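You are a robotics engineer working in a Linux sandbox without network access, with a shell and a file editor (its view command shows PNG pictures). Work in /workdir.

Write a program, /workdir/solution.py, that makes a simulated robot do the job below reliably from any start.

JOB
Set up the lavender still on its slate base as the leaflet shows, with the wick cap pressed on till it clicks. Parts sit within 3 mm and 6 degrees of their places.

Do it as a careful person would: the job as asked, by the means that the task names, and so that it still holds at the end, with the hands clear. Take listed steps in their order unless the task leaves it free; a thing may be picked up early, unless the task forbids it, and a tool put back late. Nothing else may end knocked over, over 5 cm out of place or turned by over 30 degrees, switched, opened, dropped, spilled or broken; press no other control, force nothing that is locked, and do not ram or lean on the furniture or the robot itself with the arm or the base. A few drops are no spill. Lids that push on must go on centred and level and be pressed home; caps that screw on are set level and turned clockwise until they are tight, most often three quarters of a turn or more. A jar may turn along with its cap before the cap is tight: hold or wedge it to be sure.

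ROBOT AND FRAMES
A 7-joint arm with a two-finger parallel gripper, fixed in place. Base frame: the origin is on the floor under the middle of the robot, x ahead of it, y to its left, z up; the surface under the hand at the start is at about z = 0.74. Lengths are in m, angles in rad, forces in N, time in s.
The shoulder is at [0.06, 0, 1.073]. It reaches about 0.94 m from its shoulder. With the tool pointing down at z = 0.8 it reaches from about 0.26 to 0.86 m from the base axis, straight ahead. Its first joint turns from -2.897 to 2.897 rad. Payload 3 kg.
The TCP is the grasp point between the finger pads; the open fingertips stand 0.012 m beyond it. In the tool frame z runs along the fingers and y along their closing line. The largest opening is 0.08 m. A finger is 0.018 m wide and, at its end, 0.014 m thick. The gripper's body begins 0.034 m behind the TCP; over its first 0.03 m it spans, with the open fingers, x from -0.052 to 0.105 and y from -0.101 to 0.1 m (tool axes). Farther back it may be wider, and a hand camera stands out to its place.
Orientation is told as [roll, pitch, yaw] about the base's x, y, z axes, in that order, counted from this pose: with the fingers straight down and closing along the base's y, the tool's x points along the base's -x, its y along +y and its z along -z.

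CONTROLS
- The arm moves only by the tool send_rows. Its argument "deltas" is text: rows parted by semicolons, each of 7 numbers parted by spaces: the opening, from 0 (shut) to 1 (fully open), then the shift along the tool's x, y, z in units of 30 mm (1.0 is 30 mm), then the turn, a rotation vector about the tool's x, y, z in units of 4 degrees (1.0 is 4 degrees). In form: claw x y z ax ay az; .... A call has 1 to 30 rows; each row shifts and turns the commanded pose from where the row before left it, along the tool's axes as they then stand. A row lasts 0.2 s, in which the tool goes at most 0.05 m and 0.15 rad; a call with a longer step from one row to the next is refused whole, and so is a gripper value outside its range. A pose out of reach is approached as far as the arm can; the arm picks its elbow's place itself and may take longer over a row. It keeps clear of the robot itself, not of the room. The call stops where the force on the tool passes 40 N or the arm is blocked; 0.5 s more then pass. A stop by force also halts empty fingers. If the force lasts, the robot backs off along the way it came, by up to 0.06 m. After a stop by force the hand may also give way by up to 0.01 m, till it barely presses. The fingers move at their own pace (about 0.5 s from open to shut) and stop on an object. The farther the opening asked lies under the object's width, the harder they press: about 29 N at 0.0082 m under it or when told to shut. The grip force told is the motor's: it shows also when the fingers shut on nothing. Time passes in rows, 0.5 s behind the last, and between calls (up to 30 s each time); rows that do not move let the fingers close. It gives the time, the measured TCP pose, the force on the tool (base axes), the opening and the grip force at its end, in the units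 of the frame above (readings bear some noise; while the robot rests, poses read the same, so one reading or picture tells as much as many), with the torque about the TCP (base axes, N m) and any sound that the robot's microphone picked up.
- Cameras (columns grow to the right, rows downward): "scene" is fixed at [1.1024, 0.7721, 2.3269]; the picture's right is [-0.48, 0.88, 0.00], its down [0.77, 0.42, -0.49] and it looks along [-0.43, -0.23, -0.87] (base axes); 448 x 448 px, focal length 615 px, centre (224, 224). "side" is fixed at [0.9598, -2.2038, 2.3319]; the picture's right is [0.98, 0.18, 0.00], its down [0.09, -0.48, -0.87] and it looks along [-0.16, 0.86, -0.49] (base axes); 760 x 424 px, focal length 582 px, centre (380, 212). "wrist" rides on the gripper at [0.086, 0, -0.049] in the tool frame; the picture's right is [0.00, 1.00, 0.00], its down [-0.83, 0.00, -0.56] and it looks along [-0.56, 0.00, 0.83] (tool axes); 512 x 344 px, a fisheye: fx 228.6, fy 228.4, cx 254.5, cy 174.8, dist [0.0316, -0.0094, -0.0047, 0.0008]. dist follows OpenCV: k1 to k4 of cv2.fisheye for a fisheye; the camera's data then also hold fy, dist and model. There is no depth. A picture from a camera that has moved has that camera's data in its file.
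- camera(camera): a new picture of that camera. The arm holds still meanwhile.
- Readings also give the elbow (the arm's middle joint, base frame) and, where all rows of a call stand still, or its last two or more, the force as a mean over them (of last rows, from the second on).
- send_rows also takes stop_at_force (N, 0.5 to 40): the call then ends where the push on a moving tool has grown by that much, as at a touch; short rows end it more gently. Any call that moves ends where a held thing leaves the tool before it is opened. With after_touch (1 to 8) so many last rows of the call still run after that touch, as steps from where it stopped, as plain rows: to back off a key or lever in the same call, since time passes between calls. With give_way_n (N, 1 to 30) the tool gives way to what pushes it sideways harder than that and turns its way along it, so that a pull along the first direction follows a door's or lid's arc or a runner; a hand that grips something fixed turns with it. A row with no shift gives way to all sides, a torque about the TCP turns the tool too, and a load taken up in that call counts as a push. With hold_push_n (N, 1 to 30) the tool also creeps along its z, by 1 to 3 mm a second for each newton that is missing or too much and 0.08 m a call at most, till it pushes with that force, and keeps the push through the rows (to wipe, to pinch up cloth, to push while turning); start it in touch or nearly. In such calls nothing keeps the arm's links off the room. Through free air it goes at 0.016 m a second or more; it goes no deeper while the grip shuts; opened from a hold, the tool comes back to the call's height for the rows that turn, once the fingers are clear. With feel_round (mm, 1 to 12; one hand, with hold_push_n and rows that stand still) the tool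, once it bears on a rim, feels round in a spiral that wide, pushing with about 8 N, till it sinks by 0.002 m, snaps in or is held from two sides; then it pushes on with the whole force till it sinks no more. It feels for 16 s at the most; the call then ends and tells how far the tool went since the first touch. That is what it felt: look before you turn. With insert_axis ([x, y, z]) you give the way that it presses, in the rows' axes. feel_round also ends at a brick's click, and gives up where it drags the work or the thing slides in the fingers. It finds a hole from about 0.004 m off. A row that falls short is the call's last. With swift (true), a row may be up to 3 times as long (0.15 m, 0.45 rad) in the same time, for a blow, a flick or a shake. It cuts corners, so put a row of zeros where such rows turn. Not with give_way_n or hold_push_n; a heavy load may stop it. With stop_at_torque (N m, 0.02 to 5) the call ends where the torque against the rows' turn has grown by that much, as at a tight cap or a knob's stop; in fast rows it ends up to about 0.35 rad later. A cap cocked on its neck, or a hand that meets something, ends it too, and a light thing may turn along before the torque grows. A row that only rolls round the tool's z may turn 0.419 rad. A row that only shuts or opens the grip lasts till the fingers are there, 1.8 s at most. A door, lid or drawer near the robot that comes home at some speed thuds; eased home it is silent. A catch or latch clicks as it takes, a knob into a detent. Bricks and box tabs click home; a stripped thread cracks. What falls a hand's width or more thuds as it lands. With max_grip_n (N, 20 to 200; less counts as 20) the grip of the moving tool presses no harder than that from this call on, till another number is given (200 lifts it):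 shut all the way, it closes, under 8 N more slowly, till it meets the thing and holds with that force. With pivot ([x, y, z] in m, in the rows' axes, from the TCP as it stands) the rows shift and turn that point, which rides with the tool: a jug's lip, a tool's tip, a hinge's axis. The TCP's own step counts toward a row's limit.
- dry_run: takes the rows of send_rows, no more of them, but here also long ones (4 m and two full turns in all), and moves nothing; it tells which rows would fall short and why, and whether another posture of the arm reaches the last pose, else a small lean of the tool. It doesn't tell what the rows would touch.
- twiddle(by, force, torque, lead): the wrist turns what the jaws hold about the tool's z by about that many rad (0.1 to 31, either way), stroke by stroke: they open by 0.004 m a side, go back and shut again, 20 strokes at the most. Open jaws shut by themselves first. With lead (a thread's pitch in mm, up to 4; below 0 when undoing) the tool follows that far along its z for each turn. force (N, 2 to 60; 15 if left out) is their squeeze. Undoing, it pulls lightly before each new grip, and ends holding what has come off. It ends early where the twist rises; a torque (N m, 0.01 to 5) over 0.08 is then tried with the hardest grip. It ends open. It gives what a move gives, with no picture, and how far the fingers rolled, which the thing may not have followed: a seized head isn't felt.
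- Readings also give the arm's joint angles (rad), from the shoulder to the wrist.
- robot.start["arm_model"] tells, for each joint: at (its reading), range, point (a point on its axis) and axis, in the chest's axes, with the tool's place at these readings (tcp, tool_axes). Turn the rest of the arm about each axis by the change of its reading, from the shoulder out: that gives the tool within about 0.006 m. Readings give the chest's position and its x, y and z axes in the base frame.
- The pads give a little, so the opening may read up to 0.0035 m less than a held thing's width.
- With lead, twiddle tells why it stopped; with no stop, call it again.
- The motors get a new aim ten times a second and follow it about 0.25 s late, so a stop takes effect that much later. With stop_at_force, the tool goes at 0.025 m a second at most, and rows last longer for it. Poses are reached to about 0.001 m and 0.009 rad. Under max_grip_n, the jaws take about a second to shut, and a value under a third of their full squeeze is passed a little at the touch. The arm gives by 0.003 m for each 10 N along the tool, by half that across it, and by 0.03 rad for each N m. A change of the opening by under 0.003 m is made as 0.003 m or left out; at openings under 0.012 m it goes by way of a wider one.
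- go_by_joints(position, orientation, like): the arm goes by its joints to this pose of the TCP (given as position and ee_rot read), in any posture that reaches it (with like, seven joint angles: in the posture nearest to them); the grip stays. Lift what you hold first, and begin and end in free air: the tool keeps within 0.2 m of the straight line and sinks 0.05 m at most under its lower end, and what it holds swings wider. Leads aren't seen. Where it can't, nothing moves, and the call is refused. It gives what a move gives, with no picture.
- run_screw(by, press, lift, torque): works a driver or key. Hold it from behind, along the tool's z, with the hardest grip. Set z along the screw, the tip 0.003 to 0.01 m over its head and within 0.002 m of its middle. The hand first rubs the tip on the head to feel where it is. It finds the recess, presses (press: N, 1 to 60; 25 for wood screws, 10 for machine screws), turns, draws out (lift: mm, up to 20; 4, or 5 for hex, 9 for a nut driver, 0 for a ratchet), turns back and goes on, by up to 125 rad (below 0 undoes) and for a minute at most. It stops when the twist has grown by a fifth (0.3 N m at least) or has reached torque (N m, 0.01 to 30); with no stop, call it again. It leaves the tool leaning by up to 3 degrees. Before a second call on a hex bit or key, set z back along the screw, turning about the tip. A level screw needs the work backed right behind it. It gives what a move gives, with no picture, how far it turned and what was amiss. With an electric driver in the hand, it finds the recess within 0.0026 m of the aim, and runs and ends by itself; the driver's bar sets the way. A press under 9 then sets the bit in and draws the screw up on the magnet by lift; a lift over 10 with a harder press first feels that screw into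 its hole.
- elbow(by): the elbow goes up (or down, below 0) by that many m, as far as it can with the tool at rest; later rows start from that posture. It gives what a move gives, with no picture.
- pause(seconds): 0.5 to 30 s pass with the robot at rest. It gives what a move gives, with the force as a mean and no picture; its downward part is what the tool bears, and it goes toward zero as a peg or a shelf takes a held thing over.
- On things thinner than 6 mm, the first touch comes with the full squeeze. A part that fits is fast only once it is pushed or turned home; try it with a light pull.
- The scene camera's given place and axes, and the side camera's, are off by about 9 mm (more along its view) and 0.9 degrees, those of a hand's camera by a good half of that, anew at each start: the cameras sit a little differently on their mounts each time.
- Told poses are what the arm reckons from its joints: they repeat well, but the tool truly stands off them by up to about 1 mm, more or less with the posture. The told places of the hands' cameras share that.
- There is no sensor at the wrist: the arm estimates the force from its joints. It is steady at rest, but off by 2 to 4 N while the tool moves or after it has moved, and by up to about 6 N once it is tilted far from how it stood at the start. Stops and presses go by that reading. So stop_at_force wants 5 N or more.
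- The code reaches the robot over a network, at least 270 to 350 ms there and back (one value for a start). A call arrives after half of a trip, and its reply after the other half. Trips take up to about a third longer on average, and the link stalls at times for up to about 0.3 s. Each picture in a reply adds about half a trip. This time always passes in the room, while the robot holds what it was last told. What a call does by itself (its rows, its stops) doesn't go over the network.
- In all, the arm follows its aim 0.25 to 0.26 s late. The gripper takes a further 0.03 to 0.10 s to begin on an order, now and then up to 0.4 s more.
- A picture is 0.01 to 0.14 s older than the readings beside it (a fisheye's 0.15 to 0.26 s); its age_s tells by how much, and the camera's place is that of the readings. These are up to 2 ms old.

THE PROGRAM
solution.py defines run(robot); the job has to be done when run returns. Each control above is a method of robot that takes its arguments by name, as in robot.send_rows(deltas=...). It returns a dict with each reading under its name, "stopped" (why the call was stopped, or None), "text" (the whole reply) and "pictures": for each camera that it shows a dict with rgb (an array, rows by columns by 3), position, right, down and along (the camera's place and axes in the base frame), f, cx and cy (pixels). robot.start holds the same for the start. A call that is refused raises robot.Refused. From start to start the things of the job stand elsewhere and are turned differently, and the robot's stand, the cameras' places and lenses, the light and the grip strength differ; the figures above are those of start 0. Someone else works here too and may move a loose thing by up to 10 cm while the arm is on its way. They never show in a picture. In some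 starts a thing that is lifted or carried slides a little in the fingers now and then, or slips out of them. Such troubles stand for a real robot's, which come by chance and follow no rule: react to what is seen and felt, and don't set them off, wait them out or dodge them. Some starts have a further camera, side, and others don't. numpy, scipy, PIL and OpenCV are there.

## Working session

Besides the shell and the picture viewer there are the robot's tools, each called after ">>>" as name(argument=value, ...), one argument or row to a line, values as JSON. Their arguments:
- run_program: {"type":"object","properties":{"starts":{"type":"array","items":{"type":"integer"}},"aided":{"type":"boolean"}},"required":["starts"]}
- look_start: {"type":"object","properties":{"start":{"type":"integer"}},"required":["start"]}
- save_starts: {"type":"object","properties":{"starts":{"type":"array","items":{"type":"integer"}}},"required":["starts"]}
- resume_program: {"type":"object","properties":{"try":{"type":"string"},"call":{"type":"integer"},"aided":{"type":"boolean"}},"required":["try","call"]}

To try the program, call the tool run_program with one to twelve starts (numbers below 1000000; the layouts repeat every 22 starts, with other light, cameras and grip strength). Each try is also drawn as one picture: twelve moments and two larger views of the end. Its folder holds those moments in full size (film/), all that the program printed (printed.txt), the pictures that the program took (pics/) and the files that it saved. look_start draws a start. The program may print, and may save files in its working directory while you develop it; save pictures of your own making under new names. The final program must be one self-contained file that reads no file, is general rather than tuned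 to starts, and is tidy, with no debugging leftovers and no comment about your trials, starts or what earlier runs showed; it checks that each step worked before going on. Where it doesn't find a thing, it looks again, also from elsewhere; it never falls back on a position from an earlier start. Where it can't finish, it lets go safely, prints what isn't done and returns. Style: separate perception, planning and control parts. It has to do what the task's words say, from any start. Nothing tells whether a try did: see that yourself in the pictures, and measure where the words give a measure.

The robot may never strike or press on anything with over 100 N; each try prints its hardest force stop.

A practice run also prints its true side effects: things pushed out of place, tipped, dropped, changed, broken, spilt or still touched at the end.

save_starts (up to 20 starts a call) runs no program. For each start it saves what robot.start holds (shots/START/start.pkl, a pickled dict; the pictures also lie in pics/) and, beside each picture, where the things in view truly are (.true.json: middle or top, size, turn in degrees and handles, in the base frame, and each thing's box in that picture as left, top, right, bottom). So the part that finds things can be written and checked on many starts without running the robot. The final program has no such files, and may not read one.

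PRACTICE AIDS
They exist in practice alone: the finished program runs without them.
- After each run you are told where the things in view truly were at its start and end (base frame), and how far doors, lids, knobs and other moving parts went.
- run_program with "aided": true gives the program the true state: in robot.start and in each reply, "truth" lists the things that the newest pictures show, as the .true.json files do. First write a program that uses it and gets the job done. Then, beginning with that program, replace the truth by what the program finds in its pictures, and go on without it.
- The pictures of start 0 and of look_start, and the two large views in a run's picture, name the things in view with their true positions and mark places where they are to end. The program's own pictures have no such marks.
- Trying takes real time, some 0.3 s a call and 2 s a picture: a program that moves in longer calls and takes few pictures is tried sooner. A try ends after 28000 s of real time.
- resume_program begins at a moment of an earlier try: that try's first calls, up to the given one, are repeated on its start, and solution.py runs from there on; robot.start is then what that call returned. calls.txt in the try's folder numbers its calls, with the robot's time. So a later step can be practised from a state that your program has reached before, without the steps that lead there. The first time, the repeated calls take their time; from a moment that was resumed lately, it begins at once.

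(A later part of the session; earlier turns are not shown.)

```bash
cd /workdir/dev; cat src/d1_plan.py src/d2_parts.py
```

```text
# ======================================================================================
# Planning
# ======================================================================================

DOWN = np.diag([-1.0, 1.0, -1.0, 1.0])
LOOK_HEIGHT = 60 * MM


class Arm:
    """The arm's kinematics, with the elbow kept up."""

    def __init__(self, start):
        model = start["arm_model"]
        chest = np.array(start["chest position"])
        self.rest, self.limits = np.array(model["at"]), np.array(model["range"])
        self.points, self.axes = np.array(model["point"]) + chest, unit(np.array(model["axis"]))
        self.tool = pose(np.array(model["tcp"]) + chest,
                         Rotation.from_matrix(np.array(model["tool_axes"]).T).as_rotvec())
        self.shoulder = self.points[0] * [1, 1, 0]

    def forward(self, angles):
        """For rows of joint angles: the tool's pose, and each joint's point and axis."""
        frames = np.tile(np.eye(4), (len(angles), 1, 1))
        points, axes = [], []
        for point, axis, change in zip(self.points, self.axes, (angles - self.rest).T):
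            points.append(frames[:, :3, :3] @ point + frames[:, :3, 3])
            axes.append(frames[:, :3, :3] @ axis)
            turn = np.tile(np.eye(4), (len(angles), 1, 1))
            turn[:, :3, :3] = Rotation.from_rotvec(change[:, None] * axis).as_matrix()
            turn[:, :3, 3] = point - turn[:, :3, :3] @ point
            frames = frames @ turn
        return frames @ self.tool, np.stack(points, 1), np.stack(axes, 1)

    def solve(self, tools):
        """For each pose of the tool: how awkward it is (infinite: out of reach), and each
        joint's point and axis."""
        tools = np.array(tools)
        polar = np.array([self.polar(tool) for tool in tools])
        angles = np.tile([0, 0.4, 0, 1.9, 0, 0.9, 0.0], (len(tools), 1))
        angles[:, 0], angles[:, 6] = polar[:, 0], -polar[:, 3]
        for _ in range(20):
            reached, points, axes = self.forward(angles)
            turns = Rotation.from_matrix(tools[:, :3, :3] @ reached[:, :3, :3].swapaxes(1, 2))
            errors = np.c_[tools[:, :3, 3] - reached[:, :3, 3], 0.3 * turns.as_rotvec()]
            rates = np.concatenate([np.cross(axes, reached[:, None, :3, 3] - points), 0.3 * axes], 2)
            rates[:, 2] = 0
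            steps = np.linalg.solve(rates @ rates.swapaxes(1, 2) + 2e-4 * np.eye(7),
                                    rates @ errors[..., None])[..., 0]
            angles += steps / np.maximum(np.abs(steps).max(1, keepdims=True) / 0.3, 1)
        low, high = self.limits.T + [[0.3], [-0.3]]
        low[3], low[5] = 0.62, 0.22
        slack = np.minimum(angles - low, high - angles) * [1, 1, 1, 0.8, 1, 1.5, 1]
        awkward = (np.maximum(1 - slack / 0.4, 0) ** 2).sum(1)
        feasible = (slack.min(1) > 0) & (np.linalg.norm(errors, axis=1) < MM)
        return np.where(feasible, awkward, np.inf), np.concatenate([points, axes], 2)

    def polar(self, tool):
        """A pose as azimuth and distance from the shoulder, height, twist of the wrist and
        two angles of lean. Between two poses the wrist can follow these straight."""
        x, y, height = tool[:3, 3] - self.shoulder
        azimuth, yaw = np.arctan2(y, x), yaw_of(tool @ DOWN)
        middle = -self.limits[6].mean()
        lean = rotvec_of(spin(-yaw) @ tool @ DOWN)
        twist = middle + wrapped(yaw - azimuth - middle)
        return np.array([azimuth, np.hypot(x, y), height, twist, *lean[:2]])

    def tool_at(self, azimuth, distance, height, twist=0.0, roll=0.0, pitch=0.0):
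        position = self.shoulder + distance * heading(azimuth) + height * UP
        return upright(position, azimuth + twist) @ pose(rotvec=(roll, pitch, 0)) @ DOWN


@dataclass
class Grip:
    """The tool's pose in a part's frame, the part's width there, and the way (tool axes)
    by which the open hand leaves it."""

    tool: np.ndarray
    width: float
    way: np.ndarray
    cost: float = 0.0

    @property
    def opening(self):
        return self.width + 14 * MM

    def backed_off(self, tool, distance=LOOK_HEIGHT):
        return tool @ pose(distance * self.way)


@dataclass
class Transfer:
    """A body, a grip on it and the frame to bring it to. `turn` is the one of the body's
    symmetries that suits the grip."""

    body: Body
    turn: np.ndarray
    grip: Grip
    target: np.ndarray
    cost: float
    aside: bool = False

    def tool(self, body):
        return body.frame @ self.turn @ self.grip.tool


class Planner:
    """Finds grips and routes that keep the hand, the arm and the load off the bodies."""

    FAR = 30 * MM

    def __init__(self, arm, level, bodies):
        self.arm, self.level = arm, level
        clouds = [body.cloud() for body in bodies] + [np.zeros((1, 3))]
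        self.obstacles = cKDTree(np.concatenate(clouds))

    def clearance(self, points, within=FAR):
        """The table's top is known more exactly than the bodies, so it may be closer."""
        nearest = self.obstacles.query(points, distance_upper_bound=within)[0].min()
        return min(nearest, points[:, 2].min() - self.level + 1.5 * MM, within)

    def arm_clearance(self, tool, joints):
        """The forearm and the wrist count as chains of balls; they bulge to the left."""
        points, axes = joints[:, :3], joints[:, 3:]
        wrist, left = points[5], axes[5]
        waist = wrist - 0.2 * axes[4]
        chains = [(points[3], waist, 62 * MM), (waist + 0.03 * left, wrist + 0.08 * left, 45 * MM),
                  (wrist - 0.01 * left, wrist + 0.07 * left, 50 * MM), (wrist, points[6], 52 * MM),
                  (points[6] - 0.03 * axes[6], apply(tool, (0, 0, -0.14)), 46 * MM)]
        return min(self.clearance(steps_between(first, second, 20 * MM), radius + self.FAR) - radius
                   for first, second, radius in chains)

    def lean_costs(self, tools):
        """A quick first judgement of poses by how the hand leans."""
        lean = np.arccos(np.clip(-tools[..., 2, 2], -1, 1))
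        lowest = (tools[..., 2, :3] @ PALM.hull.T).min(-1) + tools[..., 2, 3]
        return np.where((lean < 1.35) & (lowest > self.level + 3.5 * MM),
                        3.5 * lean + 2 * np.abs(tools[..., 2, 1]), np.inf)

    def stance_costs(self, tools, grip, costs, limit):
        """Adds to these costs what it takes to reach each pose and to stand there."""
        costs = np.where(costs < limit, costs, np.inf)
        hopeful = np.flatnonzero(np.isfinite(costs))
        if not len(hopeful):
            return costs
        awkward, joints = self.arm.solve(tools[hopeful])
        costs[hopeful] += np.maximum(awkward, self.arm.solve(grip.backed_off(tools[hopeful]))[0])
        sweep = np.array([0, 20 * MM, 40 * MM])[:, None, None] * grip.way
        tips = (finger_cloud(grip.opening) + sweep).reshape(-1, 3)
        least, ample = np.array([[2.4, 5, 5], [8, 20, 30]]) * MM
        for index, posture in zip(hopeful, joints):
            if costs[index] < limit:
                tool = tools[index]
                gaps = np.array([self.clearance(apply(tool, tips), 10 * MM),
                                 self.clearance(apply(tool, PALM.cloud)),
                                 self.arm_clearance(tool, posture)])
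                tight = np.maximum((ample - gaps) / (ample - least), 0)
                costs[index] += np.inf if tight.max() > 1 else (tight ** 2) @ [0.7, 1.5, 1.0]
        return np.where(costs < limit, costs, np.inf)

    def transfer(self, body, grips, targets, target_costs=0.0):
        """The best way to bring the body to one of these frames. None if there is none."""
        turns, holds = body.shape.symmetries(), np.array([grip.tool for grip in grips])[:, None]
        takes, sets = body.frame @ turns @ holds, targets @ holds
        take_costs = self.lean_costs(takes) + [[grip.cost] for grip in grips]
        set_costs = self.lean_costs(sets) + target_costs
        bounds = take_costs.min(1) + set_costs.min(1)
        best, least = None, np.inf
        for index in np.argsort(bounds):
            if bounds[index] >= least:
                break
            grip = grips[index]
            taking = self.stance_costs(takes[index], grip, take_costs[index],
                                       least - set_costs[index].min())
            if np.isinf(taking.min()):
                continue
            setting = self.stance_costs(sets[index], grip, set_costs[index], least - taking.min())
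            first, last = (np.array([self.arm.polar(tool)[3] if np.isfinite(cost) else 0
                                     for tool, cost in zip(tools[index], costs)])
                           for tools, costs in ((takes, taking), (sets, setting)))
            costs = taking[:, None] + setting + 0.05 * abs(first[:, None] - last) + 0.02 * abs(last)
            if costs.min() < least:
                least = costs.min()
                take, target = np.unravel_index(costs.argmin(), costs.shape)
                best = Transfer(body, turns[take], grip, targets[target], least)
        return best

    def free_spots(self, ground, room, count=6):
        """Spots within these corners of the table that have this room round them."""
        spots = grid(*[np.arange(-0.2, 1, 0.02)] * 2).reshape(-1, 2)
        spots = spots[Delaunay(0.85 * ground + 0.15 * ground.mean(0)).find_simplex(spots) >= 0]
        rooms = cKDTree(self.obstacles.data[:, :2]).query(spots)[0]
        merits = np.minimum(rooms, room + 0.08) - 0.15 * abs(np.linalg.norm(spots, axis=1) - 0.62)
        chosen = []
        for index in np.argsort(-merits):
            if rooms[index] > room and all(np.linalg.norm(spots[index] - at) > 0.08 for at in chosen):
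                chosen.append(spots[index])
        return [np.array([*spot, self.level]) for spot in chosen[:count]]

    def route(self, start, goal, opening, load=None):
        """Poses from start to goal: up, across and down, as low as is safe. `load` is a
        body in the tool's frame. None if there is no such route."""
        points = [PALM.cloud, finger_cloud(opening)] + ([load.cloud()] if load else [])
        points = np.concatenate(points)
        points = points[thinned(points, 7 * MM)]
        first, last = self.arm.polar(start), self.arm.polar(goal)
        heights = max(first[2], last[2]) + np.arange(0, 0.33, 0.03)
        options = sorted(itertools.product(heights, (0, 0.04, 0.08, 0.14, 0.22)), key=sum)
        for height, drawn_in in [(0, 0), *options]:
            corners = np.array([first, first, last, last])
            corners[1:3, 2] = np.maximum(corners[1:3, 2], height)
            corners[1:3, 1] = np.minimum(corners[1:3, 1], corners[:, 1].max() - drawn_in)
            path = self.paced(corners)
            if self.is_clear(path, points):
                return path
        return None

    def paced(self, corners):
        """The poses along these polar corners, a row's step apart, slow at the ends."""
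        scales = np.array([corners[:, 1].max(), 1, 1, 0.36, 0.36, 0.36])
        reach = np.r_[0, np.cumsum(np.linalg.norm(np.diff(corners, axis=0) * scales, axis=1) + 1e-9)]
        marks = [0.0]
        while marks[-1] < reach[-1]:
            marks.append(marks[-1] + min(36 * MM, 10 * MM + 0.6 * marks[-1],
                                         5 * MM + 0.4 * (reach[-1] - marks[-1])))
        marks = np.array(marks[1:]) * reach[-1] / marks[-1]
        return [self.arm.tool_at(*place) for place in
                np.stack([np.interp(marks, reach, column) for column in corners.T], 1)]

    def is_clear(self, path, points):
        for tool in path:
            needed = min(25 * MM, 4 * MM + 0.3 * min(gap(tool, path[0]), gap(tool, path[-1])))
            if self.clearance(apply(tool, points), needed) < needed:
                return False
        awkward, joints = self.arm.solve(path)
        reachable = np.isfinite(awkward)
        return (reachable[reachable.argmax() + 2:-2].all() and reachable[-3:].any()
                and all(self.arm_clearance(*both) > 5 * MM for both in zip(path, joints)))


def finger_cloud(opening):
    return np.concatenate([finger.cloud() for finger in fingers(np.eye(4), opening)])


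LOOK_HEIGHT = 60 * MM



def upward(tool):
    """The direction between the open fingers that is nearest to the part's axis."""
    return unit(tool[2, :3] * [1, 0, 1])


def top_grips(at, width, yaws=(0,), cost=0.0):
    """Grips at a point (mm), from above or leaning about the closing line. A leaning hand
    takes hold higher, so that the fingertips reach no lower."""
    grips = []
    for yaw, pitch in itertools.product(np.radians(yaws), np.radians(range(-40, 41, 8))):
        dip = 12 * (np.cos(pitch) - 1) + 10 * abs(np.sin(pitch))
        tool = upright((np.array(at) + dip * UP) * MM, yaw) @ tip(pitch) @ DOWN
        grips.append(Grip(tool, width * MM, upward(tool), cost))
    return grips


def wall_grips(radius, height, width, angles):
    return [grip for angle in angles
            for grip in top_grips(radius * heading(np.radians(angle)) + height * UP, width,
                                  (angle + 90, angle - 90), abs(angle - angles[0]) / 60)]


def pipe_grips():
    """Grips on the slanting stretch of the pipe, rolled round it and leaning along it."""
    along, leans, grips = unit(np.array([145, 0, -55.0])), np.radians(range(-56, 57, 8)), []
    for offset, width in ((0, 18), (-10, 18), (10, 18), (-36, 10), (-46, 10), (38, 10), (56, 10)):
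        at = (np.array([-5, 0, 84.4]) + offset * along) * MM
        for roll, pitch, yaw in itertools.product(leans, leans, (0, np.pi)):
            tool = pose(at, roll * along) @ tip(pitch) @ spin(yaw) @ DOWN
            grips.append(Grip(tool, width * MM, upward(tool), abs(offset) / 35))
    return grips


# Where a part that has fallen over can be held: point (mm), width (mm), yaws of the hand.
SIDE_HOLDS = {
    BURNER: [((0, 0, 12), 40, [0])],
    BEAKER: [((0, 0, 32), 40, [0]), ((0, 0, 12), 40, [0])],
    CAP: [((0, 0, 10), 26, [0])],
    LEG: [((0, 0, 55), 14, [0]), ((0, 0, 44), 14, [0])],
    BOILER: [((0, 0, 68), 56, [0])],
    BUCKET: [((0, 48.9, 63), 4, [0, 180])],
    COLUMN: [((0, 0, 42), 56, [0]), ((0, 0, 20), 56, [0])],
    CARTRIDGE: [((0, 0, 10), 44, [0])],
    HEAD: [((0, 0, 54), 19, [0]), ((0, 0, 23), 60, [0])],
    COIL: [((0, 0, 77), 19, range(0, 360, 30))],
    PIPE: [((72.5, 0, 42), 10, [90, 270]), ((-72.5, 0, 94), 10, [90, 270])],
}


@functools.cache
def side_grips(shape):
    """Grips from all round the closing line at which the hand itself clears the part. The
    pads have to reach well past the part's widest line."""
    grips = []
    for at, width, yaws in SIDE_HOLDS.get(shape, []):
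        tips = finger_cloud((width + 14) * MM)
        for yaw, pitch, short in itertools.product(np.radians(yaws), np.radians(range(-180, 180, 5)),
                                                   (0, 4, 7, 10, 12.5)):
            tool = upright(np.array(at) * MM, yaw) @ tip(pitch) @ pose(short * MM * UP) @ DOWN
            if (12 - short) * abs(np.sin(pitch)) + 9 * abs(np.cos(pitch)) > 4.5 and all(
                    np.isinf(shape.tree.query(apply(tool, cloud), distance_upper_bound=gap_)[0]).all()
                    for cloud, gap_ in ((tips, 2.5 * MM), (PALM.cloud, 6 * MM))):
                grips.append(Grip(tool, width * MM, -UP, short / 12))
    return grips


def parking_frames(body, spots):
    """Frames in which the body can be let go on these spots to settle nearer to upright,
    or at least no further from it; with what each costs."""
    roll = np.arctan2(body.frame[2, 1], -body.frame[2, 0]) * (not body.stands)
    roll = roll * bool(body.shape.period)
    options = []
    for rank, (tilt, margin) in enumerate(body.shape.stable_tilts(roll)):
        if tilt < tilt_of(body.frame) + 0.3:
            options += [(body.shape.resting(tip(tilt + lean) @ spin(roll)), 12 * rank + 9 * abs(lean))
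                        for lean in np.radians([0, 10, 20, 30]) if lean < 0.55 * margin]
    frames, costs = zip(*((upright(spot, yaw) @ rest, cost + 0.1 * index)
                          for index, spot in enumerate(spots) for rest, cost in options
                          for yaw in np.radians(range(0, 360, 20))))
    return np.array(frames), np.array(costs)


@dataclass
class Step:
    """One part of the still: its place in the slate's frame, how deep it sinks in there,
    how it is held, the parts that it rests on, and how far it has to be let fall."""

    name: str
    shape: Shape
    place: np.ndarray
    depth: float
    grips: list
    supports: tuple
    drop: float = 0.0


def leaflet_steps():
    def step(name, shape, spot, height, depth, grips, *supports, drop=0):
        place = pose((spot + height * UP) * MM)
        return Step(name, shape, place, depth * MM, grips, supports, drop * MM)

    legs = [f"leg {number}" for number in range(1, 7)]
    ring_grips = wall_grips(47.2, 15.5, 7, (30, 10, 50))
    coil_grips = [grip for yaw in range(-165, 181, 15)
                  for grip in top_grips((0, 0, 77), 19, (yaw,), max(0, 1.2 - abs(yaw) / 75))]
    return [
        step("burner", BURNER, FLAME, 18, 4, top_grips((0, 0, 19.5), 40)),
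        step("beaker", BEAKER, DROP, 18, 4, top_grips((0, 0, 28), 40)),
        step("wick cap", CAP, FLAME, 40, 7, top_grips((0, 0, 15.5), 26), "burner"),
        *(step(leg, LEG, hole, 7, 11, top_grips((0, 0, 55), 14)) for leg, hole in zip(legs, HOLES)),
        step("flame ring", RING, FLAME, 68, 11, ring_grips, *legs[:3]),
        step("drop ring", RING, DROP, 68, 11, ring_grips, *legs[3:]),
        step("boiler", BOILER, FLAME, 74, 8, top_grips((0, 0, 73.5), 56), "flame ring"),
        step("bucket", BUCKET, DROP, 74, 8, wall_grips(48.9, 60, 4, (0,)), "drop ring"),
        step("column", COLUMN, FLAME, 139, 9, top_grips((0, 0, 40), 56), "boiler"),
        step("coil", COIL, DROP, 86, 58, coil_grips, "bucket"),
        step("cartridge", CARTRIDGE, FLAME, 153, 38, top_grips((0, 0, 24), 44), "column", drop=29),
        step("head", HEAD, FLAME, 182, 9, top_grips((0, 0, 60), 19), "column"),
        step("pipe", PIPE, 0 * UP, 158, 14, pipe_grips(), "head", "coil"),
    ]
```

```bash
cd /workdir/dev; cat src/e1_hand.py src/g_dev.py
```

```text
# ======================================================================================
# Control
# ======================================================================================

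class Trouble(Exception):
    """Something didn't go as planned. `spot` is where to look, if not under the hand."""

    def __init__(self, what, spot=None):
        super().__init__(what)
        self.spot = spot


def straight(start, goal, step, turn=0.1):
    """Poses on the straight way from start to goal, at most `step` and `turn` apart."""
    rotvec = rotvec_of(inverse(start) @ goal)
    count = int(max(gap(start, goal) / step, np.linalg.norm(rotvec) / turn)) + 1
    return [shifted(start @ pose(rotvec=share * rotvec), share * (goal - start)[:3, 3])
            for share in np.arange(1, count + 1) / count]


class Hand:
    """Moves the tool and the fingers. Each move counts from the measured pose, so that a
    series of short moves works off what friction leaves over."""

    ROW_SHIFT, ROW_TURN, ROWS, SPAN = 30 * MM, np.radians(4), 30, 80 * MM

    def __init__(self, robot):
        self.robot, self.reading = robot, robot.start
        self.asked, self.held_width = self.width, None

    @property
    def tool(self):
        turn = Rotation.from_euler("xyz", self.reading["ee_rot"]).as_rotvec()
        return pose(self.reading["position"], turn) @ DOWN

    @property
    def width(self):
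        return self.reading["gripper_width"]

    def heard(self, *sounds):
        return any(sound in str(self.reading.get("heard")) for sound in sounds)

    def send(self, steps, openings=None, **options):
        """Sends steps in the tool's own axes. Tells whether they all ran."""
        rows = [[min(opening / self.SPAN, 1), *step[:3, 3] / self.ROW_SHIFT,
                 *rotvec_of(step) / self.ROW_TURN]
                for step, opening in zip(steps, openings or itertools.repeat(self.asked))]
        for first in range(0, len(rows), self.ROWS):
            text = "; ".join(" ".join(f"{value:.5f}" for value in row)
                             for row in rows[first:first + self.ROWS])
            self.reading = self.robot.send_rows(deltas=text, **options)
            dev_call(self, rows, options)  # DEV
            if self.held_width and self.width < 0.5 * self.held_width:
                self.held_width = None
                raise Trouble("a part slipped out of the fingers")
            if self.reading["stopped"]:
                return False
        return True

    def follow(self, path, rests=0, **options):
        poses = [self.tool]
        for goal in path:
            poses += straight(poses[-1], goal, 45 * MM, 0.14)
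        steps = [inverse(here) @ there for here, there in zip(poses, poses[1:])]
        return self.send(steps + rests * [np.eye(4)], **options)

    def travel(self, path):
        if not self.follow(path, rests=2) or gap(self.tool, path[-1]) > 8 * MM:
            raise Trouble("the arm didn't get to where it was sent")

    def withdraw(self, distance=LOOK_HEIGHT, way=UP):
        """Straight away along this direction, slowly at first."""
        start = self.tool
        clear = shifted(start, min(distance, 18 * MM) * way)
        self.follow(straight(start, clear, 5 * MM)
                    + straight(clear, shifted(start, distance * way), 15 * MM), rests=2)

    def approach(self, goal, distances, way=UP):
        """Nears the goal by way of these distances from it. Tells whether it touched nothing."""
        return all(self.follow([shifted(goal, distance * way)], stop_at_force=8)
                   for distance in distances)

    def sink(self, depth):
        """Straight down by this depth at most. Tells whether it touched something."""
        path = straight(self.tool, raised(self.tool, -depth), 3 * MM)
        return not self.follow(path, stop_at_force=6)

    def press(self, force, shift=(0, 0, 0), rows=4, **options):
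        """Pushes straight down with this force, while it moves sideways by `shift`."""
        axes = self.tool[:3, :3]
        self.send(rows * [pose(np.array(shift) @ axes / rows)], hold_push_n=force,
                  insert_axis=(-UP @ axes).tolist(), **options)

    def set_fingers(self, *openings):
        self.held_width = None
        self.send(len(openings) * [np.eye(4)], openings)
        self.asked = openings[-1]

    def grasp(self, width):
        """Shuts, gently at first. Tells whether a thing of this width is in the fingers."""
        self.set_fingers(width + 6 * MM, width + 2 * MM, 0, 0)
        if max(width - 6 * MM, 0.8 * MM) < self.width < width + 3 * MM:
            self.held_width = self.width
        return bool(self.held_width)

    def let_go(self, grip):
        """Opens, gently at first, and leaves the way that the grip allows."""
        self.set_fingers(*[self.width + 3.2 * MM] * 2, grip.opening)
        self.withdraw(way=self.tool[:3, :3] @ grip.way)


class Camera:
    """Takes views with the hand camera."""

    def __init__(self, robot, hand):
        self.robot, self.hand = robot, hand
        self.mount, self.table, self.offsets = CAMERA_MOUNT, None, []

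    def look(self):
        """The camera's told pose is finer than the tool's, but stands off it by a fixed shift."""
        reply = self.robot.camera(camera="wrist")
        picture = reply["pictures"]["wrist"]
        axes = np.array([picture[key] for key in ("right", "down", "along")]).T
        tool = pose(picture["position"], Rotation.from_matrix(axes).as_rotvec())
        tool = tool @ inverse(CAMERA_MOUNT)
        self.offsets.append((self.hand.tool - tool)[:3, 3])
        view = View(picture, shifted(tool, np.median(self.offsets, 0)), self.hand.width, self.mount)
        if self.table is not None:
            view.odds = colour_odds(view, self.table)
        dev_picture(self, view, reply)  # DEV
        return view

    def learn_colours(self, views):
        self.table = table_tint(views)
        for view in views:
            view.odds = colour_odds(view, self.table)

    def remount(self, mount, views):
        self.mount = mount
        for view in views:
            view.camera = view.tool @ mount


class Station:
    """The hand, the camera and what is known of the table, for the parts of the job to share."""

    def __init__(self, robot):
        self.hand, self.arm, self.scene = Hand(robot), Arm(robot.start), Scene(leaflet_steps())
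        self.camera = Camera(robot, self.hand)

    def planner(self, *without):
        return Planner(self.arm, self.scene.level, self.scene.bodies(*without))

    def go(self, goal, load=None):
        path = self.planner().route(self.hand.tool, goal, self.hand.width, load)
        if path is None:
            raise Trouble("there is no clear route")
        self.hand.travel(path)
import pickle as _pickle, sys as _sys, time as _time, resource as _resource  # DEV
DEV = dict(calls=0, pics=0, on=False)  # DEV
def _fmt(v):  # DEV
    if isinstance(v, Body): v = v.frame  # DEV
    if isinstance(v, np.ndarray) and v.shape == (4, 4): return f"{np.round(v[:3, 3] * 1000, 1).tolist()}/{np.round(np.degrees(rotvec_of(v)), 1).tolist()}"  # DEV
    if isinstance(v, np.ndarray): return str(np.round(v * 1000, 1).tolist())  # DEV
    if isinstance(v, float): return f"{v:.3g}"  # DEV
    if isinstance(v, str) and "\n" in v: return " | ".join(l for l in v.split("\n") if not l.startswith(("clock", "position", "ee_rot", "wrist_t", "gripper_", "joint", "elbow", "chest", "contact_f")))  # DEV
    return str(v)  # DEV
def _names(): return {v: k for k, v in globals().items() if isinstance(v, Shape)}  # DEV
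def _log(entry, line):  # DEV
    if not DEV["on"]:  # DEV
        if DEV.get("print"): print(line)  # DEV
        return  # DEV
    with open("log.pkl", "ab") as f: _pickle.dump(entry, f)  # DEV
    with open("log.txt", "a") as f: f.write(line + "\n")  # DEV
def dev_call(hand, rows, options):  # DEV
    r = hand.reading; DEV["calls"] += 1  # DEV
    _log(dict(kind="call", rows=np.array(rows), options=options, reading={k: v for k, v in r.items() if k != "pictures"}),  # DEV
         f"   c{DEV['calls']} t{r['clock']} n{len(rows)} { {k: v for k, v in options.items() if k != 'insert_axis'} or ''} p{r['position']} F{r['contact_force']} w{r['gripper_width']} g{r['gripper_force']} {_fmt(r['text'])}")  # DEV
def dev_picture(camera, view, reply):  # DEV
    f = _sys._getframe(2); tag = f.f_code.co_name; DEV["calls"] += 1; DEV["pics"] += 1  # DEV
    _log(dict(kind="pic", tag=tag, step=DEV.get("step"), picture=reply["pictures"]["wrist"], tool=view.tool, opening=view.opening, truth=reply.get("truth"), mount=camera.mount, table=camera.table),  # DEV
         f"   pic {DEV['pics'] - 1} {tag} {_resource.getrusage(0).ru_maxrss // 1024}MB")  # DEV
def dev_note(kind, **what):  # DEV
    _log(dict(kind=kind, step=DEV.get("step"), **{k: v.frame if isinstance(v, Body) else v for k, v in what.items()}), f"{kind} [{DEV.get('step')}] " + " ".join(f"{k}={_fmt(v)}" for k, v in what.items()))  # DEV
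def dev_scene(scene, kind="scene"):  # DEV
    n = _names(); pack = lambda bodies: [(n[b.shape], b.frame) for b in bodies]  # DEV
    _log(dict(kind=kind, slate=scene.slate and scene.slate.frame, fixtures=pack(scene.fixtures), loose=pack(scene.loose), placed={k: b.frame for k, b in scene.placed.items()}, ground=scene.ground),  # DEV
         kind + f" placed {len(scene.placed)} missing {[s.name for s in scene.missing()]} " + " ".join(f"{n[b.shape]}{np.round(b.middle, 3).tolist()}t{np.degrees(tilt_of(b.frame)):.0f}" for b in scene.loose if not b.stands))  # DEV
```

```bash
cd /workdir/dev; cat src/f1_job.py; cat logs.py h5.py
```

```text
# ======================================================================================
# The job
# ======================================================================================

class Scout:
    """Carries the camera about to find things."""

    SURVEY_HEIGHT = 1.05
    # Azimuth (degrees) and distance from the shoulder.
    SURVEY_STOPS = [(0, 0.40), (24, 0.40), (48, 0.40), (72, 0.40), (96, 0.40),
                    (92, 0.62), (70, 0.62), (48, 0.62), (26, 0.62), (4, 0.62)]
    SURVEY_STRETCH = (0.4, 0.4), 0.6
    # Over a spot: drawn in by, twist, pitch.
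    CALIBRATION_STOPS = [(0.03, -1.4, 0), (0, 0, 0.35), (0.05, 0, -0.15),
                         (0, 1.5, 0), (0, 3.0, 0), (0, 3.0, -0.3)]
    ROUND_STOPS = [(0, -1.4, 0), (0.02, 0, 0), (0, 1.5, 0), (0, 3.0, 0)]

    def __init__(self, station):
        self.station, self.scene, self.surveys = station, station.scene, 0

    def views_from(self, tools):
        station, views = self.station, []
        station.hand.set_fingers(Hand.SPAN)
        for tool in tools:
            path = station.planner().route(station.hand.tool, tool, Hand.SPAN)
            if path is not None:
                station.hand.travel(path)
                views.append(station.camera.look())
        return views

    def survey(self):
        """Views of the whole table, from other places each time."""
        aside, twist = [(0, 0), (10, 0.7), (-8, -0.7)][self.surveys % 3]
        self.surveys += 1
        return self.views_from(
            self.station.arm.tool_at(np.radians(azimuth + aside), distance, self.SURVEY_HEIGHT, twist)
            for azimuth, distance in self.SURVEY_STOPS)

    def look_round(self, spot, stops=ROUND_STOPS):
        """Close views of a spot from all sides."""
        arm, scene = self.station.arm, self.scene
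        azimuth, distance = arm.polar(pose(spot) @ DOWN)[:2]
        tops = [body.cloud()[:, 2].max() for body in scene.near(pose(spot))
                if body.shape is not LEAFLET]
        height = max(scene.level + 0.16, max(tops, default=0) + 0.045)
        distance = np.clip(distance, 0.3, 0.66)
        return self.views_from(arm.tool_at(azimuth, distance - drawn_in, height, twist, 0, pitch)
                               for drawn_in, twist, pitch in stops)

    def explore(self):
        """Finds the slate, calibrates the camera on it and finds the parts."""
        camera, scene = self.station.camera, self.scene
        for _ in range(4):
            scene.slate, scene.fixtures = None, []
            views = self.survey()
            camera.learn_colours(views)
            if self.find_base(views) and self.calibrate(views):
                break
        else:
            raise Trouble("the slate wasn't found")
        if not scene.take_stock(views, *self.SURVEY_STRETCH):
            self.search()

    def find_base(self, views):
        scene = self.scene
        volume = ColourVolume(views, *self.SURVEY_STRETCH, scene.level)
        scene.slate = find_slate(volume, views)
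        if scene.slate:
            scene.fixtures += filter(None, [find_leaflet(volume, views, [scene.slate])])
        return scene.slate

    def calibrate(self, earlier_views):
        views = self.look_round(self.scene.slate.middle, self.CALIBRATION_STOPS)
        slate = self.scene.slate
        for _ in range(3):
            mount, slate, spread = calibrate(views, slate)
            dev_note("cal", spread=spread, mount=mount, slate=slate.frame)  # DEV
            self.station.camera.remount(mount if spread < 2 else CAMERA_MOUNT, views + earlier_views)
        self.scene.slate = slate
        return spread < 0.35

    def search(self, spot=None):
        """Looks round the spot and then, while something is missing, all over the table."""
        views = [] if spot is None else self.look_round(spot)
        if views and self.scene.take_stock(views, spot, 0.22):
            return
        for _ in range(3):
            if self.scene.take_stock(views + self.survey(), *self.SURVEY_STRETCH):
                return
        names = ", ".join(step.name for step in self.scene.missing())
        raise Trouble(f"not to be found: {names or 'slate'}")


class Fitter:
    """Takes parts and sets them down."""

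    def __init__(self, station):
        self.station, self.hand, self.scene = station, station.hand, station.scene
        self.look = station.camera.look

    # ---- Taking a part -------------------------------------------------------------------

    def line_up(self, plan):
        """Brings the hand over the part of the transfer that `plan` gives and finds the part
        there exactly. Where it turns out to be turned, plans again."""
        scene, turn = self.scene, np.pi
        for _ in range(5):
            transfer = plan()
            expected, grip = transfer.body, transfer.grip
            self.hand.set_fingers(grip.opening)
            self.station.go(grip.backed_off(transfer.tool(expected)))
            if not (expected.stands and expected.shape in (RING, COIL)):
                turn = 0.12
            body, quality = settle(expected, [self.look()], 6 * MM,
                                   scene.near(expected.frame, expected), turn)
            dev_note("look", body=body, was=expected, quality=quality, grip=grip.tool, cost=transfer.cost)  # DEV
            if quality < 0.3:
                raise Trouble("a part isn't where it was", expected.middle)
            scene.loose[scene.loose.index(expected)] = transfer.body = body
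            if angle_between(expected.frame, body.frame) < 0.1:
                return transfer
            turn = 0.12
        raise Trouble("a part can't be made out", expected.middle)

    def take(self, transfer):
        """Gives the load: the part in the tool's frame."""
        hand, body, grip = self.hand, transfer.body, transfer.grip
        goal = transfer.tool(body)
        hand.follow(straight(hand.tool, grip.backed_off(goal, 40 * MM), 10 * MM))
        if not (hand.approach(goal, np.array([22, 8, 0]) * MM, goal[:3, :3] @ grip.way)
                and hand.grasp(grip.width)):
            hand.set_fingers(grip.opening)
            hand.withdraw(way=goal[:3, :3] @ grip.way)
            raise Trouble("the fingers didn't get hold of a part", body.middle)
        view = self.look()
        self.scene.loose.remove(body)
        held = inverse(view.tool) @ body.frame @ transfer.turn
        dev_note("shut", held=held, shown=refine(body, [view], IN_SEAT)[1])  # DEV
        centred = (inverse(grip.tool) - held)[1, 3]
        hand.withdraw()
        return Body(body.shape, shifted(held, (0, centred, 0)))

    # ---- Setting it down -----------------------------------------------------------------

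    def carry(self, load, target, depth):
        """Brings the load over the target. Gives it as it is then seen, with that view."""
        self.station.go(raised(target @ inverse(load.frame), depth + 30 * MM), load)
        view = self.look()
        return fit_load(load, view), view

    def lower(self, load, target, depth):
        """Lowers the load on the target. Tells whether it touched something."""
        hand, goal = self.hand, target @ inverse(load.frame)
        return (not hand.approach(goal, depth + np.array([16, 8, 2.5]) * MM)
                or hand.sink((hand.tool - goal)[2, 3] + 8 * MM))

    def slate_in(self, view, *in_front):
        scene = self.scene
        slate, shown = refine(scene.slate, [view], ON_TABLE, [*in_front, *scene.built()])
        dev_note("slate", slate=slate, was=scene.slate, shown=shown)  # DEV
        if shown < 0.45:
            raise Trouble("the slate isn't where it was", scene.slate.middle)
        if gap(slate.frame, scene.slate.frame) > 1.5 * MM:
            scene.slate = slate
        return slate

    def insert(self, step, load, target, feel):
        """Tells whether the load went home."""
        hand = self.hand
        if step.drop:
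            goal = raised(target @ inverse(load.frame), step.drop)
            return hand.approach(goal, np.array([24, 16, 11, 5, 0]) * MM)

        def proud():
            return (hand.tool @ load.frame - target)[2, 3]

        touched = self.lower(load, target, step.depth)
        dev_note("sunk", touched=touched, proud=proud() * 1000, miss=(hand.tool @ load.frame - target)[:3, 3])  # DEV
        if proud() > 1.8 * MM:
            load = fit_load(load, self.look())
        if proud() > 1.8 * MM:
            hand.press(10)
            dev_note("pushed", proud=proud() * 1000)  # DEV
        if proud() > 1.8 * MM and feel:
            hand.press(10, rows=5, feel_round=3)
            dev_note("felt", proud=proud() * 1000, text=hand.reading["text"])  # DEV
        return touched and proud() <= 1.8 * MM

    def install(self, step, transfer, load):
        scene = self.scene
        turn = inverse(raised(scene.slate.frame @ step.place, step.drop)) @ transfer.target
        place = scene.seat(step) @ turn
        for attempt in range(3):
            load, view = self.carry(load, scene.slate.frame @ place, step.depth)
            slate = self.slate_in(view, Body(load.shape, view.tool @ load.frame))
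            if self.insert(step, load, slate.frame @ place, feel=attempt > 0):
                break
            self.hand.withdraw(step.depth + 30 * MM)
        else:
            raise Trouble(f"the {step.name} won't go in", slate.middle)
        self.hand.let_go(transfer.grip)
        scene.placed[step.name] = Body(step.shape, place)

    def set_aside(self, load, grip, target):
        """Sets the load down anywhere but in its place; it has to be found again."""
        depth = 15 * MM
        load, _ = self.carry(load, target, depth)
        self.lower(load, target, depth)
        self.hand.let_go(grip)

    # ---- Finishing and checking a step ---------------------------------------------------

    def measure(self, step):
        """The placed part, as a view from where the hand is shows it."""
        scene, view = self.scene, self.look()
        slate, others = self.slate_in(view), scene.built(step.name)
        part = Body(step.shape, slate.frame @ scene.placed[step.name].frame)
        part, _ = search(part, [view], shifts_within(3 * MM if step.drop else MM, 0.5 * MM), others)
        part, shown = refine(part, [view], IN_SEAT, others)
        dev_note("measure", off=inverse(slate.frame @ step.place) @ part.frame, shown=shown, misfit=misfit(part.frame, slate.frame @ step.place, step.shape))  # DEV
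        if shown < 0.35:
            raise Trouble(f"the {step.name} isn't seen in its place", part.middle)
        scene.placed[step.name] = Body(step.shape, inverse(slate.frame) @ part.frame)
        return misfit(part.frame, slate.frame @ step.place, step.shape)

    def stance_over(self, step, height, opening):
        """Brings the hand over a placed part. Gives the pose at which the lowest edge of
        the fingertips is at this height on the part's axis."""
        part = Body(step.shape, self.scene.slate.frame @ self.scene.placed[step.name].frame)
        grips = [Grip(tool, opening - 14 * MM, upward(tool))
                 for pitch in np.radians(range(-32, 33, 8))
                 for tool in [pose(height * UP) @ tip(pitch) @ DOWN
                              @ pose((9 * MM * np.sign(pitch), 0, -12 * MM))]]
        transfer = self.station.planner(step.name).transfer(part, grips, part.frame @ part.shape.turns())
        if transfer is None:
            raise Trouble(f"the {step.name} can't be reached")
        self.hand.set_fingers(opening)
        self.station.go(raised(transfer.tool(part), 30 * MM))
        return transfer.tool(part)

    def touch(self, goal):
        hand = self.hand
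        if hand.approach(goal, np.array([16, 8, 3]) * MM) and hand.sink(8 * MM):
            return
        hand.withdraw()
        raise Trouble("the fingertips didn't meet the part where it should be")

    def press_home(self, step):
        """Presses on the cap, to both sides of its wick, till it clicks."""
        hand = self.hand
        self.touch(self.stance_over(step, 18 * MM, 12.5 * MM))
        for force in (12, 18, 22, 26, 30):
            if hand.heard("snap", "click"):
                break
            hand.press(force)
        clicked = hand.heard("snap", "click")
        dev_note("pressed", clicked=clicked, force=force)  # DEV
        hand.withdraw()
        if not clicked:
            raise Trouble(f"the {step.name} didn't click")

    def centre(self, step):
        """Slides a part that was let fall to the middle of its place with a light touch."""
        scene = self.scene
        goal = self.stance_over(step, step.shape.high[2], 0)
        self.touch(goal)
        off = (scene.placed[step.name].frame - step.place)[:3, 3] * [1, 1, 0]
        self.hand.press(4, -scene.slate.frame[:3, :3] @ off)
        self.hand.withdraw()
        self.hand.set_fingers(Hand.SPAN)

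    def finish(self, step):
        """Checks that the part sits well, and does what is left to do for it."""
        off = self.measure(step)
        for _ in range(4):
            if step.drop and off > 0.6:
                self.centre(step)
                off = self.measure(step)
        if off > 0.75:
            raise Trouble(f"the {step.name} sits badly", apply(self.scene.slate.frame, step.place[:3, 3]))
        if step.shape is CAP:
            self.press_home(step)


class Job:
    """Takes the leaflet's steps in their order and deals with what goes wrong."""

    ROUNDS = 60

    def __init__(self, robot):
        self.station = Station(robot)
        self.scout, self.fitter = Scout(self.station), Fitter(self.station)
        self.hand, self.scene, self.finished = self.station.hand, self.station.scene, set()

    def undone(self):
        self.finished &= set(self.scene.placed)
        return [step for step in self.scene.steps if step.name not in self.finished]

    def grips(self, body):
        usual = next(step.grips for step in self.scene.steps if step.shape is body.shape)
        return usual if tilt_of(body.frame) < 0.3 else usual + side_grips(body.shape)

    def direct(self, step, body, *without):
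        """The transfer of this body to the step's place."""
        target = raised(self.scene.slate.frame @ step.place, step.drop)
        return self.station.planner(body, *without).transfer(
            body, self.grips(body), target @ step.shape.turns())

    def aside(self, body):
        """The transfer of this body to a free spot, as near to upright as can be."""
        planner = self.station.planner(body)
        spots = planner.free_spots(self.scene.ground, body.shape.extent + 15 * MM)
        return planner.transfer(body, self.grips(body), *parking_frames(body, spots)) if spots else None

    def plan(self, step):
        """The next transfer for the step: a fallen part comes first."""
        bodies = [body for body in self.scene.loose if body.shape is step.shape]
        bodies = [body for body in bodies if not body.stands][:1] or bodies
        transfers = list(filter(None, (self.direct(step, body) for body in bodies)))
        if transfers:
            return min(transfers, key=lambda transfer: transfer.cost)
        if not bodies:
            raise Trouble(f"the {step.name} is missing")
        neighbours = sorted((body for body in self.scene.loose if body not in bodies),
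                            key=lambda body: level_gap(body.frame, bodies[0].frame))
        for body in [bodies[0], *neighbours[:3]]:
            transfer = self.aside(body)
            if transfer:
                transfer.aside = True
                return transfer
        raise Trouble(f"there is no way to take the {step.name}")

    def advance(self, step):
        fitter = self.fitter
        if step.name in self.scene.placed:
            fitter.finish(step)
            self.finished.add(step.name)
            return
        transfer = fitter.line_up(lambda: self.plan(step))
        load = fitter.take(transfer)
        try:
            if transfer.aside:
                fitter.set_aside(load, transfer.grip, transfer.target)
                self.scout.search(transfer.target[:3, 3])
            else:
                fitter.install(step, transfer, load)
        except Trouble:
            if self.hand.held_width:
                fitter.set_aside(load, transfer.grip, transfer.body.frame @ transfer.turn)
                self.scene.loose.append(transfer.body)
            raise

    def run(self):
        self.scout.explore()
        for _ in range(self.ROUNDS):
            if not self.undone():
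                self.scout.search(self.scene.slate.middle)
            if not self.undone():
                return
            step = self.undone()[0]
            DEV["step"] = step.name  # DEV
            try:
                self.advance(step)
            except Trouble as trouble:
                print(f"At the {step.name}: {trouble}.")
                dev_note("trouble", what=str(trouble), tool=self.hand.tool)  # DEV
                dev_scene(self.scene, "before")  # DEV
                spot = self.hand.tool[:3, 3] if trouble.spot is None else trouble.spot
                self.hand.withdraw(40 * MM)
                self.scout.search(spot)

    def leave(self):
        """Sets down whatever is still held, and takes the hand away."""
        hand = self.hand
        if hand.held_width:
            hand.sink(hand.tool[2, 3] - self.scene.level)
            hand.set_fingers(hand.width + 14 * MM)
        hand.withdraw()


def run(robot):
    DEV["on"] = True  # DEV
    job = Job(robot)
    for part in (job.run, job.leave):
        try:
            part()
        except (Trouble, robot.Refused) as trouble:
            print(f"Stopped: {trouble}.")
    undone = [step.name for step in job.undone()]
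    print(f"Not done: {', '.join(undone)}." if undone else "The still is set up.")
from tools import *
import glob
TN={'burner':'spirit burner','beaker':'small beaker','wick cap':'wick cap','flame ring':'trivet ring','drop ring':'trivet ring','boiler':'copper boiler','bucket':'cooling bucket','column':'copper column','coil':'cooling coil','cartridge':'lavender cartridge','head':'onion head','pipe':'swan neck pipe',**{f'leg {i}':'iron leg' for i in range(1,7)}}
def loadlog(run):
    f=open(f'/workdir/runs/{run}/log.pkl','rb');L=[]
    try:
        while True:
            e=pickle.load(f);L+=e if isinstance(e,list) else [e]
    except (EOFError,pickle.UnpicklingError): pass
    P=[e for e in L if e['kind']=='pic']
    return L,P
def mkview(e,P=None,table=None):
    v=View(e['picture'],e['tool'],e['opening'],P[-1]['mount'] if P else e['mount']);v.raw=e
    if table is None and P: table=P[-1].get('table')
    if table is not None: v.odds=colour_odds(v,table)
    return v
def notes(L,kind): return [e for e in L if e['kind']==kind]
def pic(P,tag,n=-1): return [e for e in P if e['tag']==tag][n]

def pics(P,tag,step=None): return [e for e in P if e['tag']==tag and step in (None,e.get('step'))]
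def mkscene(e):
    sc=Scene(leaflet_steps());S={s.name:s for s in sc.steps};un=lambda l:[Body(getattr(sol,n),f) for n,f in l]
    sc.slate=Body(SLATE,e['slate']);sc.fixtures=un(e['fixtures']);sc.loose=un(e['loose']);sc.placed={k:Body(S[k].shape,f) for k,f in e['placed'].items()};sc.ground=e['ground'];return sc
def nudged(b,c): return b.moved(c).frame
from logs import *
import resource
sol.DEV['print']=True
for run in sys.argv[1:]:
    L,P=loadlog(run);V=[mkview(e,P) for e in P[:10]];C=[mkview(e,P) for e in P[10:16]];t0=time.time()
    tt=table_tint(V)
    for v in V+C: v.odds=colour_odds(v,tt)
    vol=ColourVolume(V,(0.4,0.4),0.6,0.74);sc=Scene(leaflet_steps());sc.slate=find_slate(vol,V);del vol
    print(run,sol._fmt(sc.slate),time.time()-t0)
    for _ in range(3):
        m,sc.slate,sp=calibrate(C,sc.slate)
        for v in V+C: v.camera=v.tool@m
    print(sp,sc.take_stock(V,(0.4,0.4),0.6),[(SN[b.shape],round(float(b.quality),2)) for b in sc.loose if hasattr(b,'quality')][-4:],[SN[b.shape] for b in sc.fixtures],[np.degrees(yaw_of(b.frame)).round() for b in sc.loose if b.shape is RING],time.time()-t0,resource.getrusage(0).ru_maxrss//1024)
    pack=lambda bodies:[(SN[b.shape],b.frame) for b in bodies]
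    pickle.dump(dict(slate=sc.slate.frame,fixtures=pack(sc.fixtures),loose=pack(sc.loose),placed={},ground=sc.ground),open(f'/tmp/sc_{run}.pkl','wb'))
    del L,P
```

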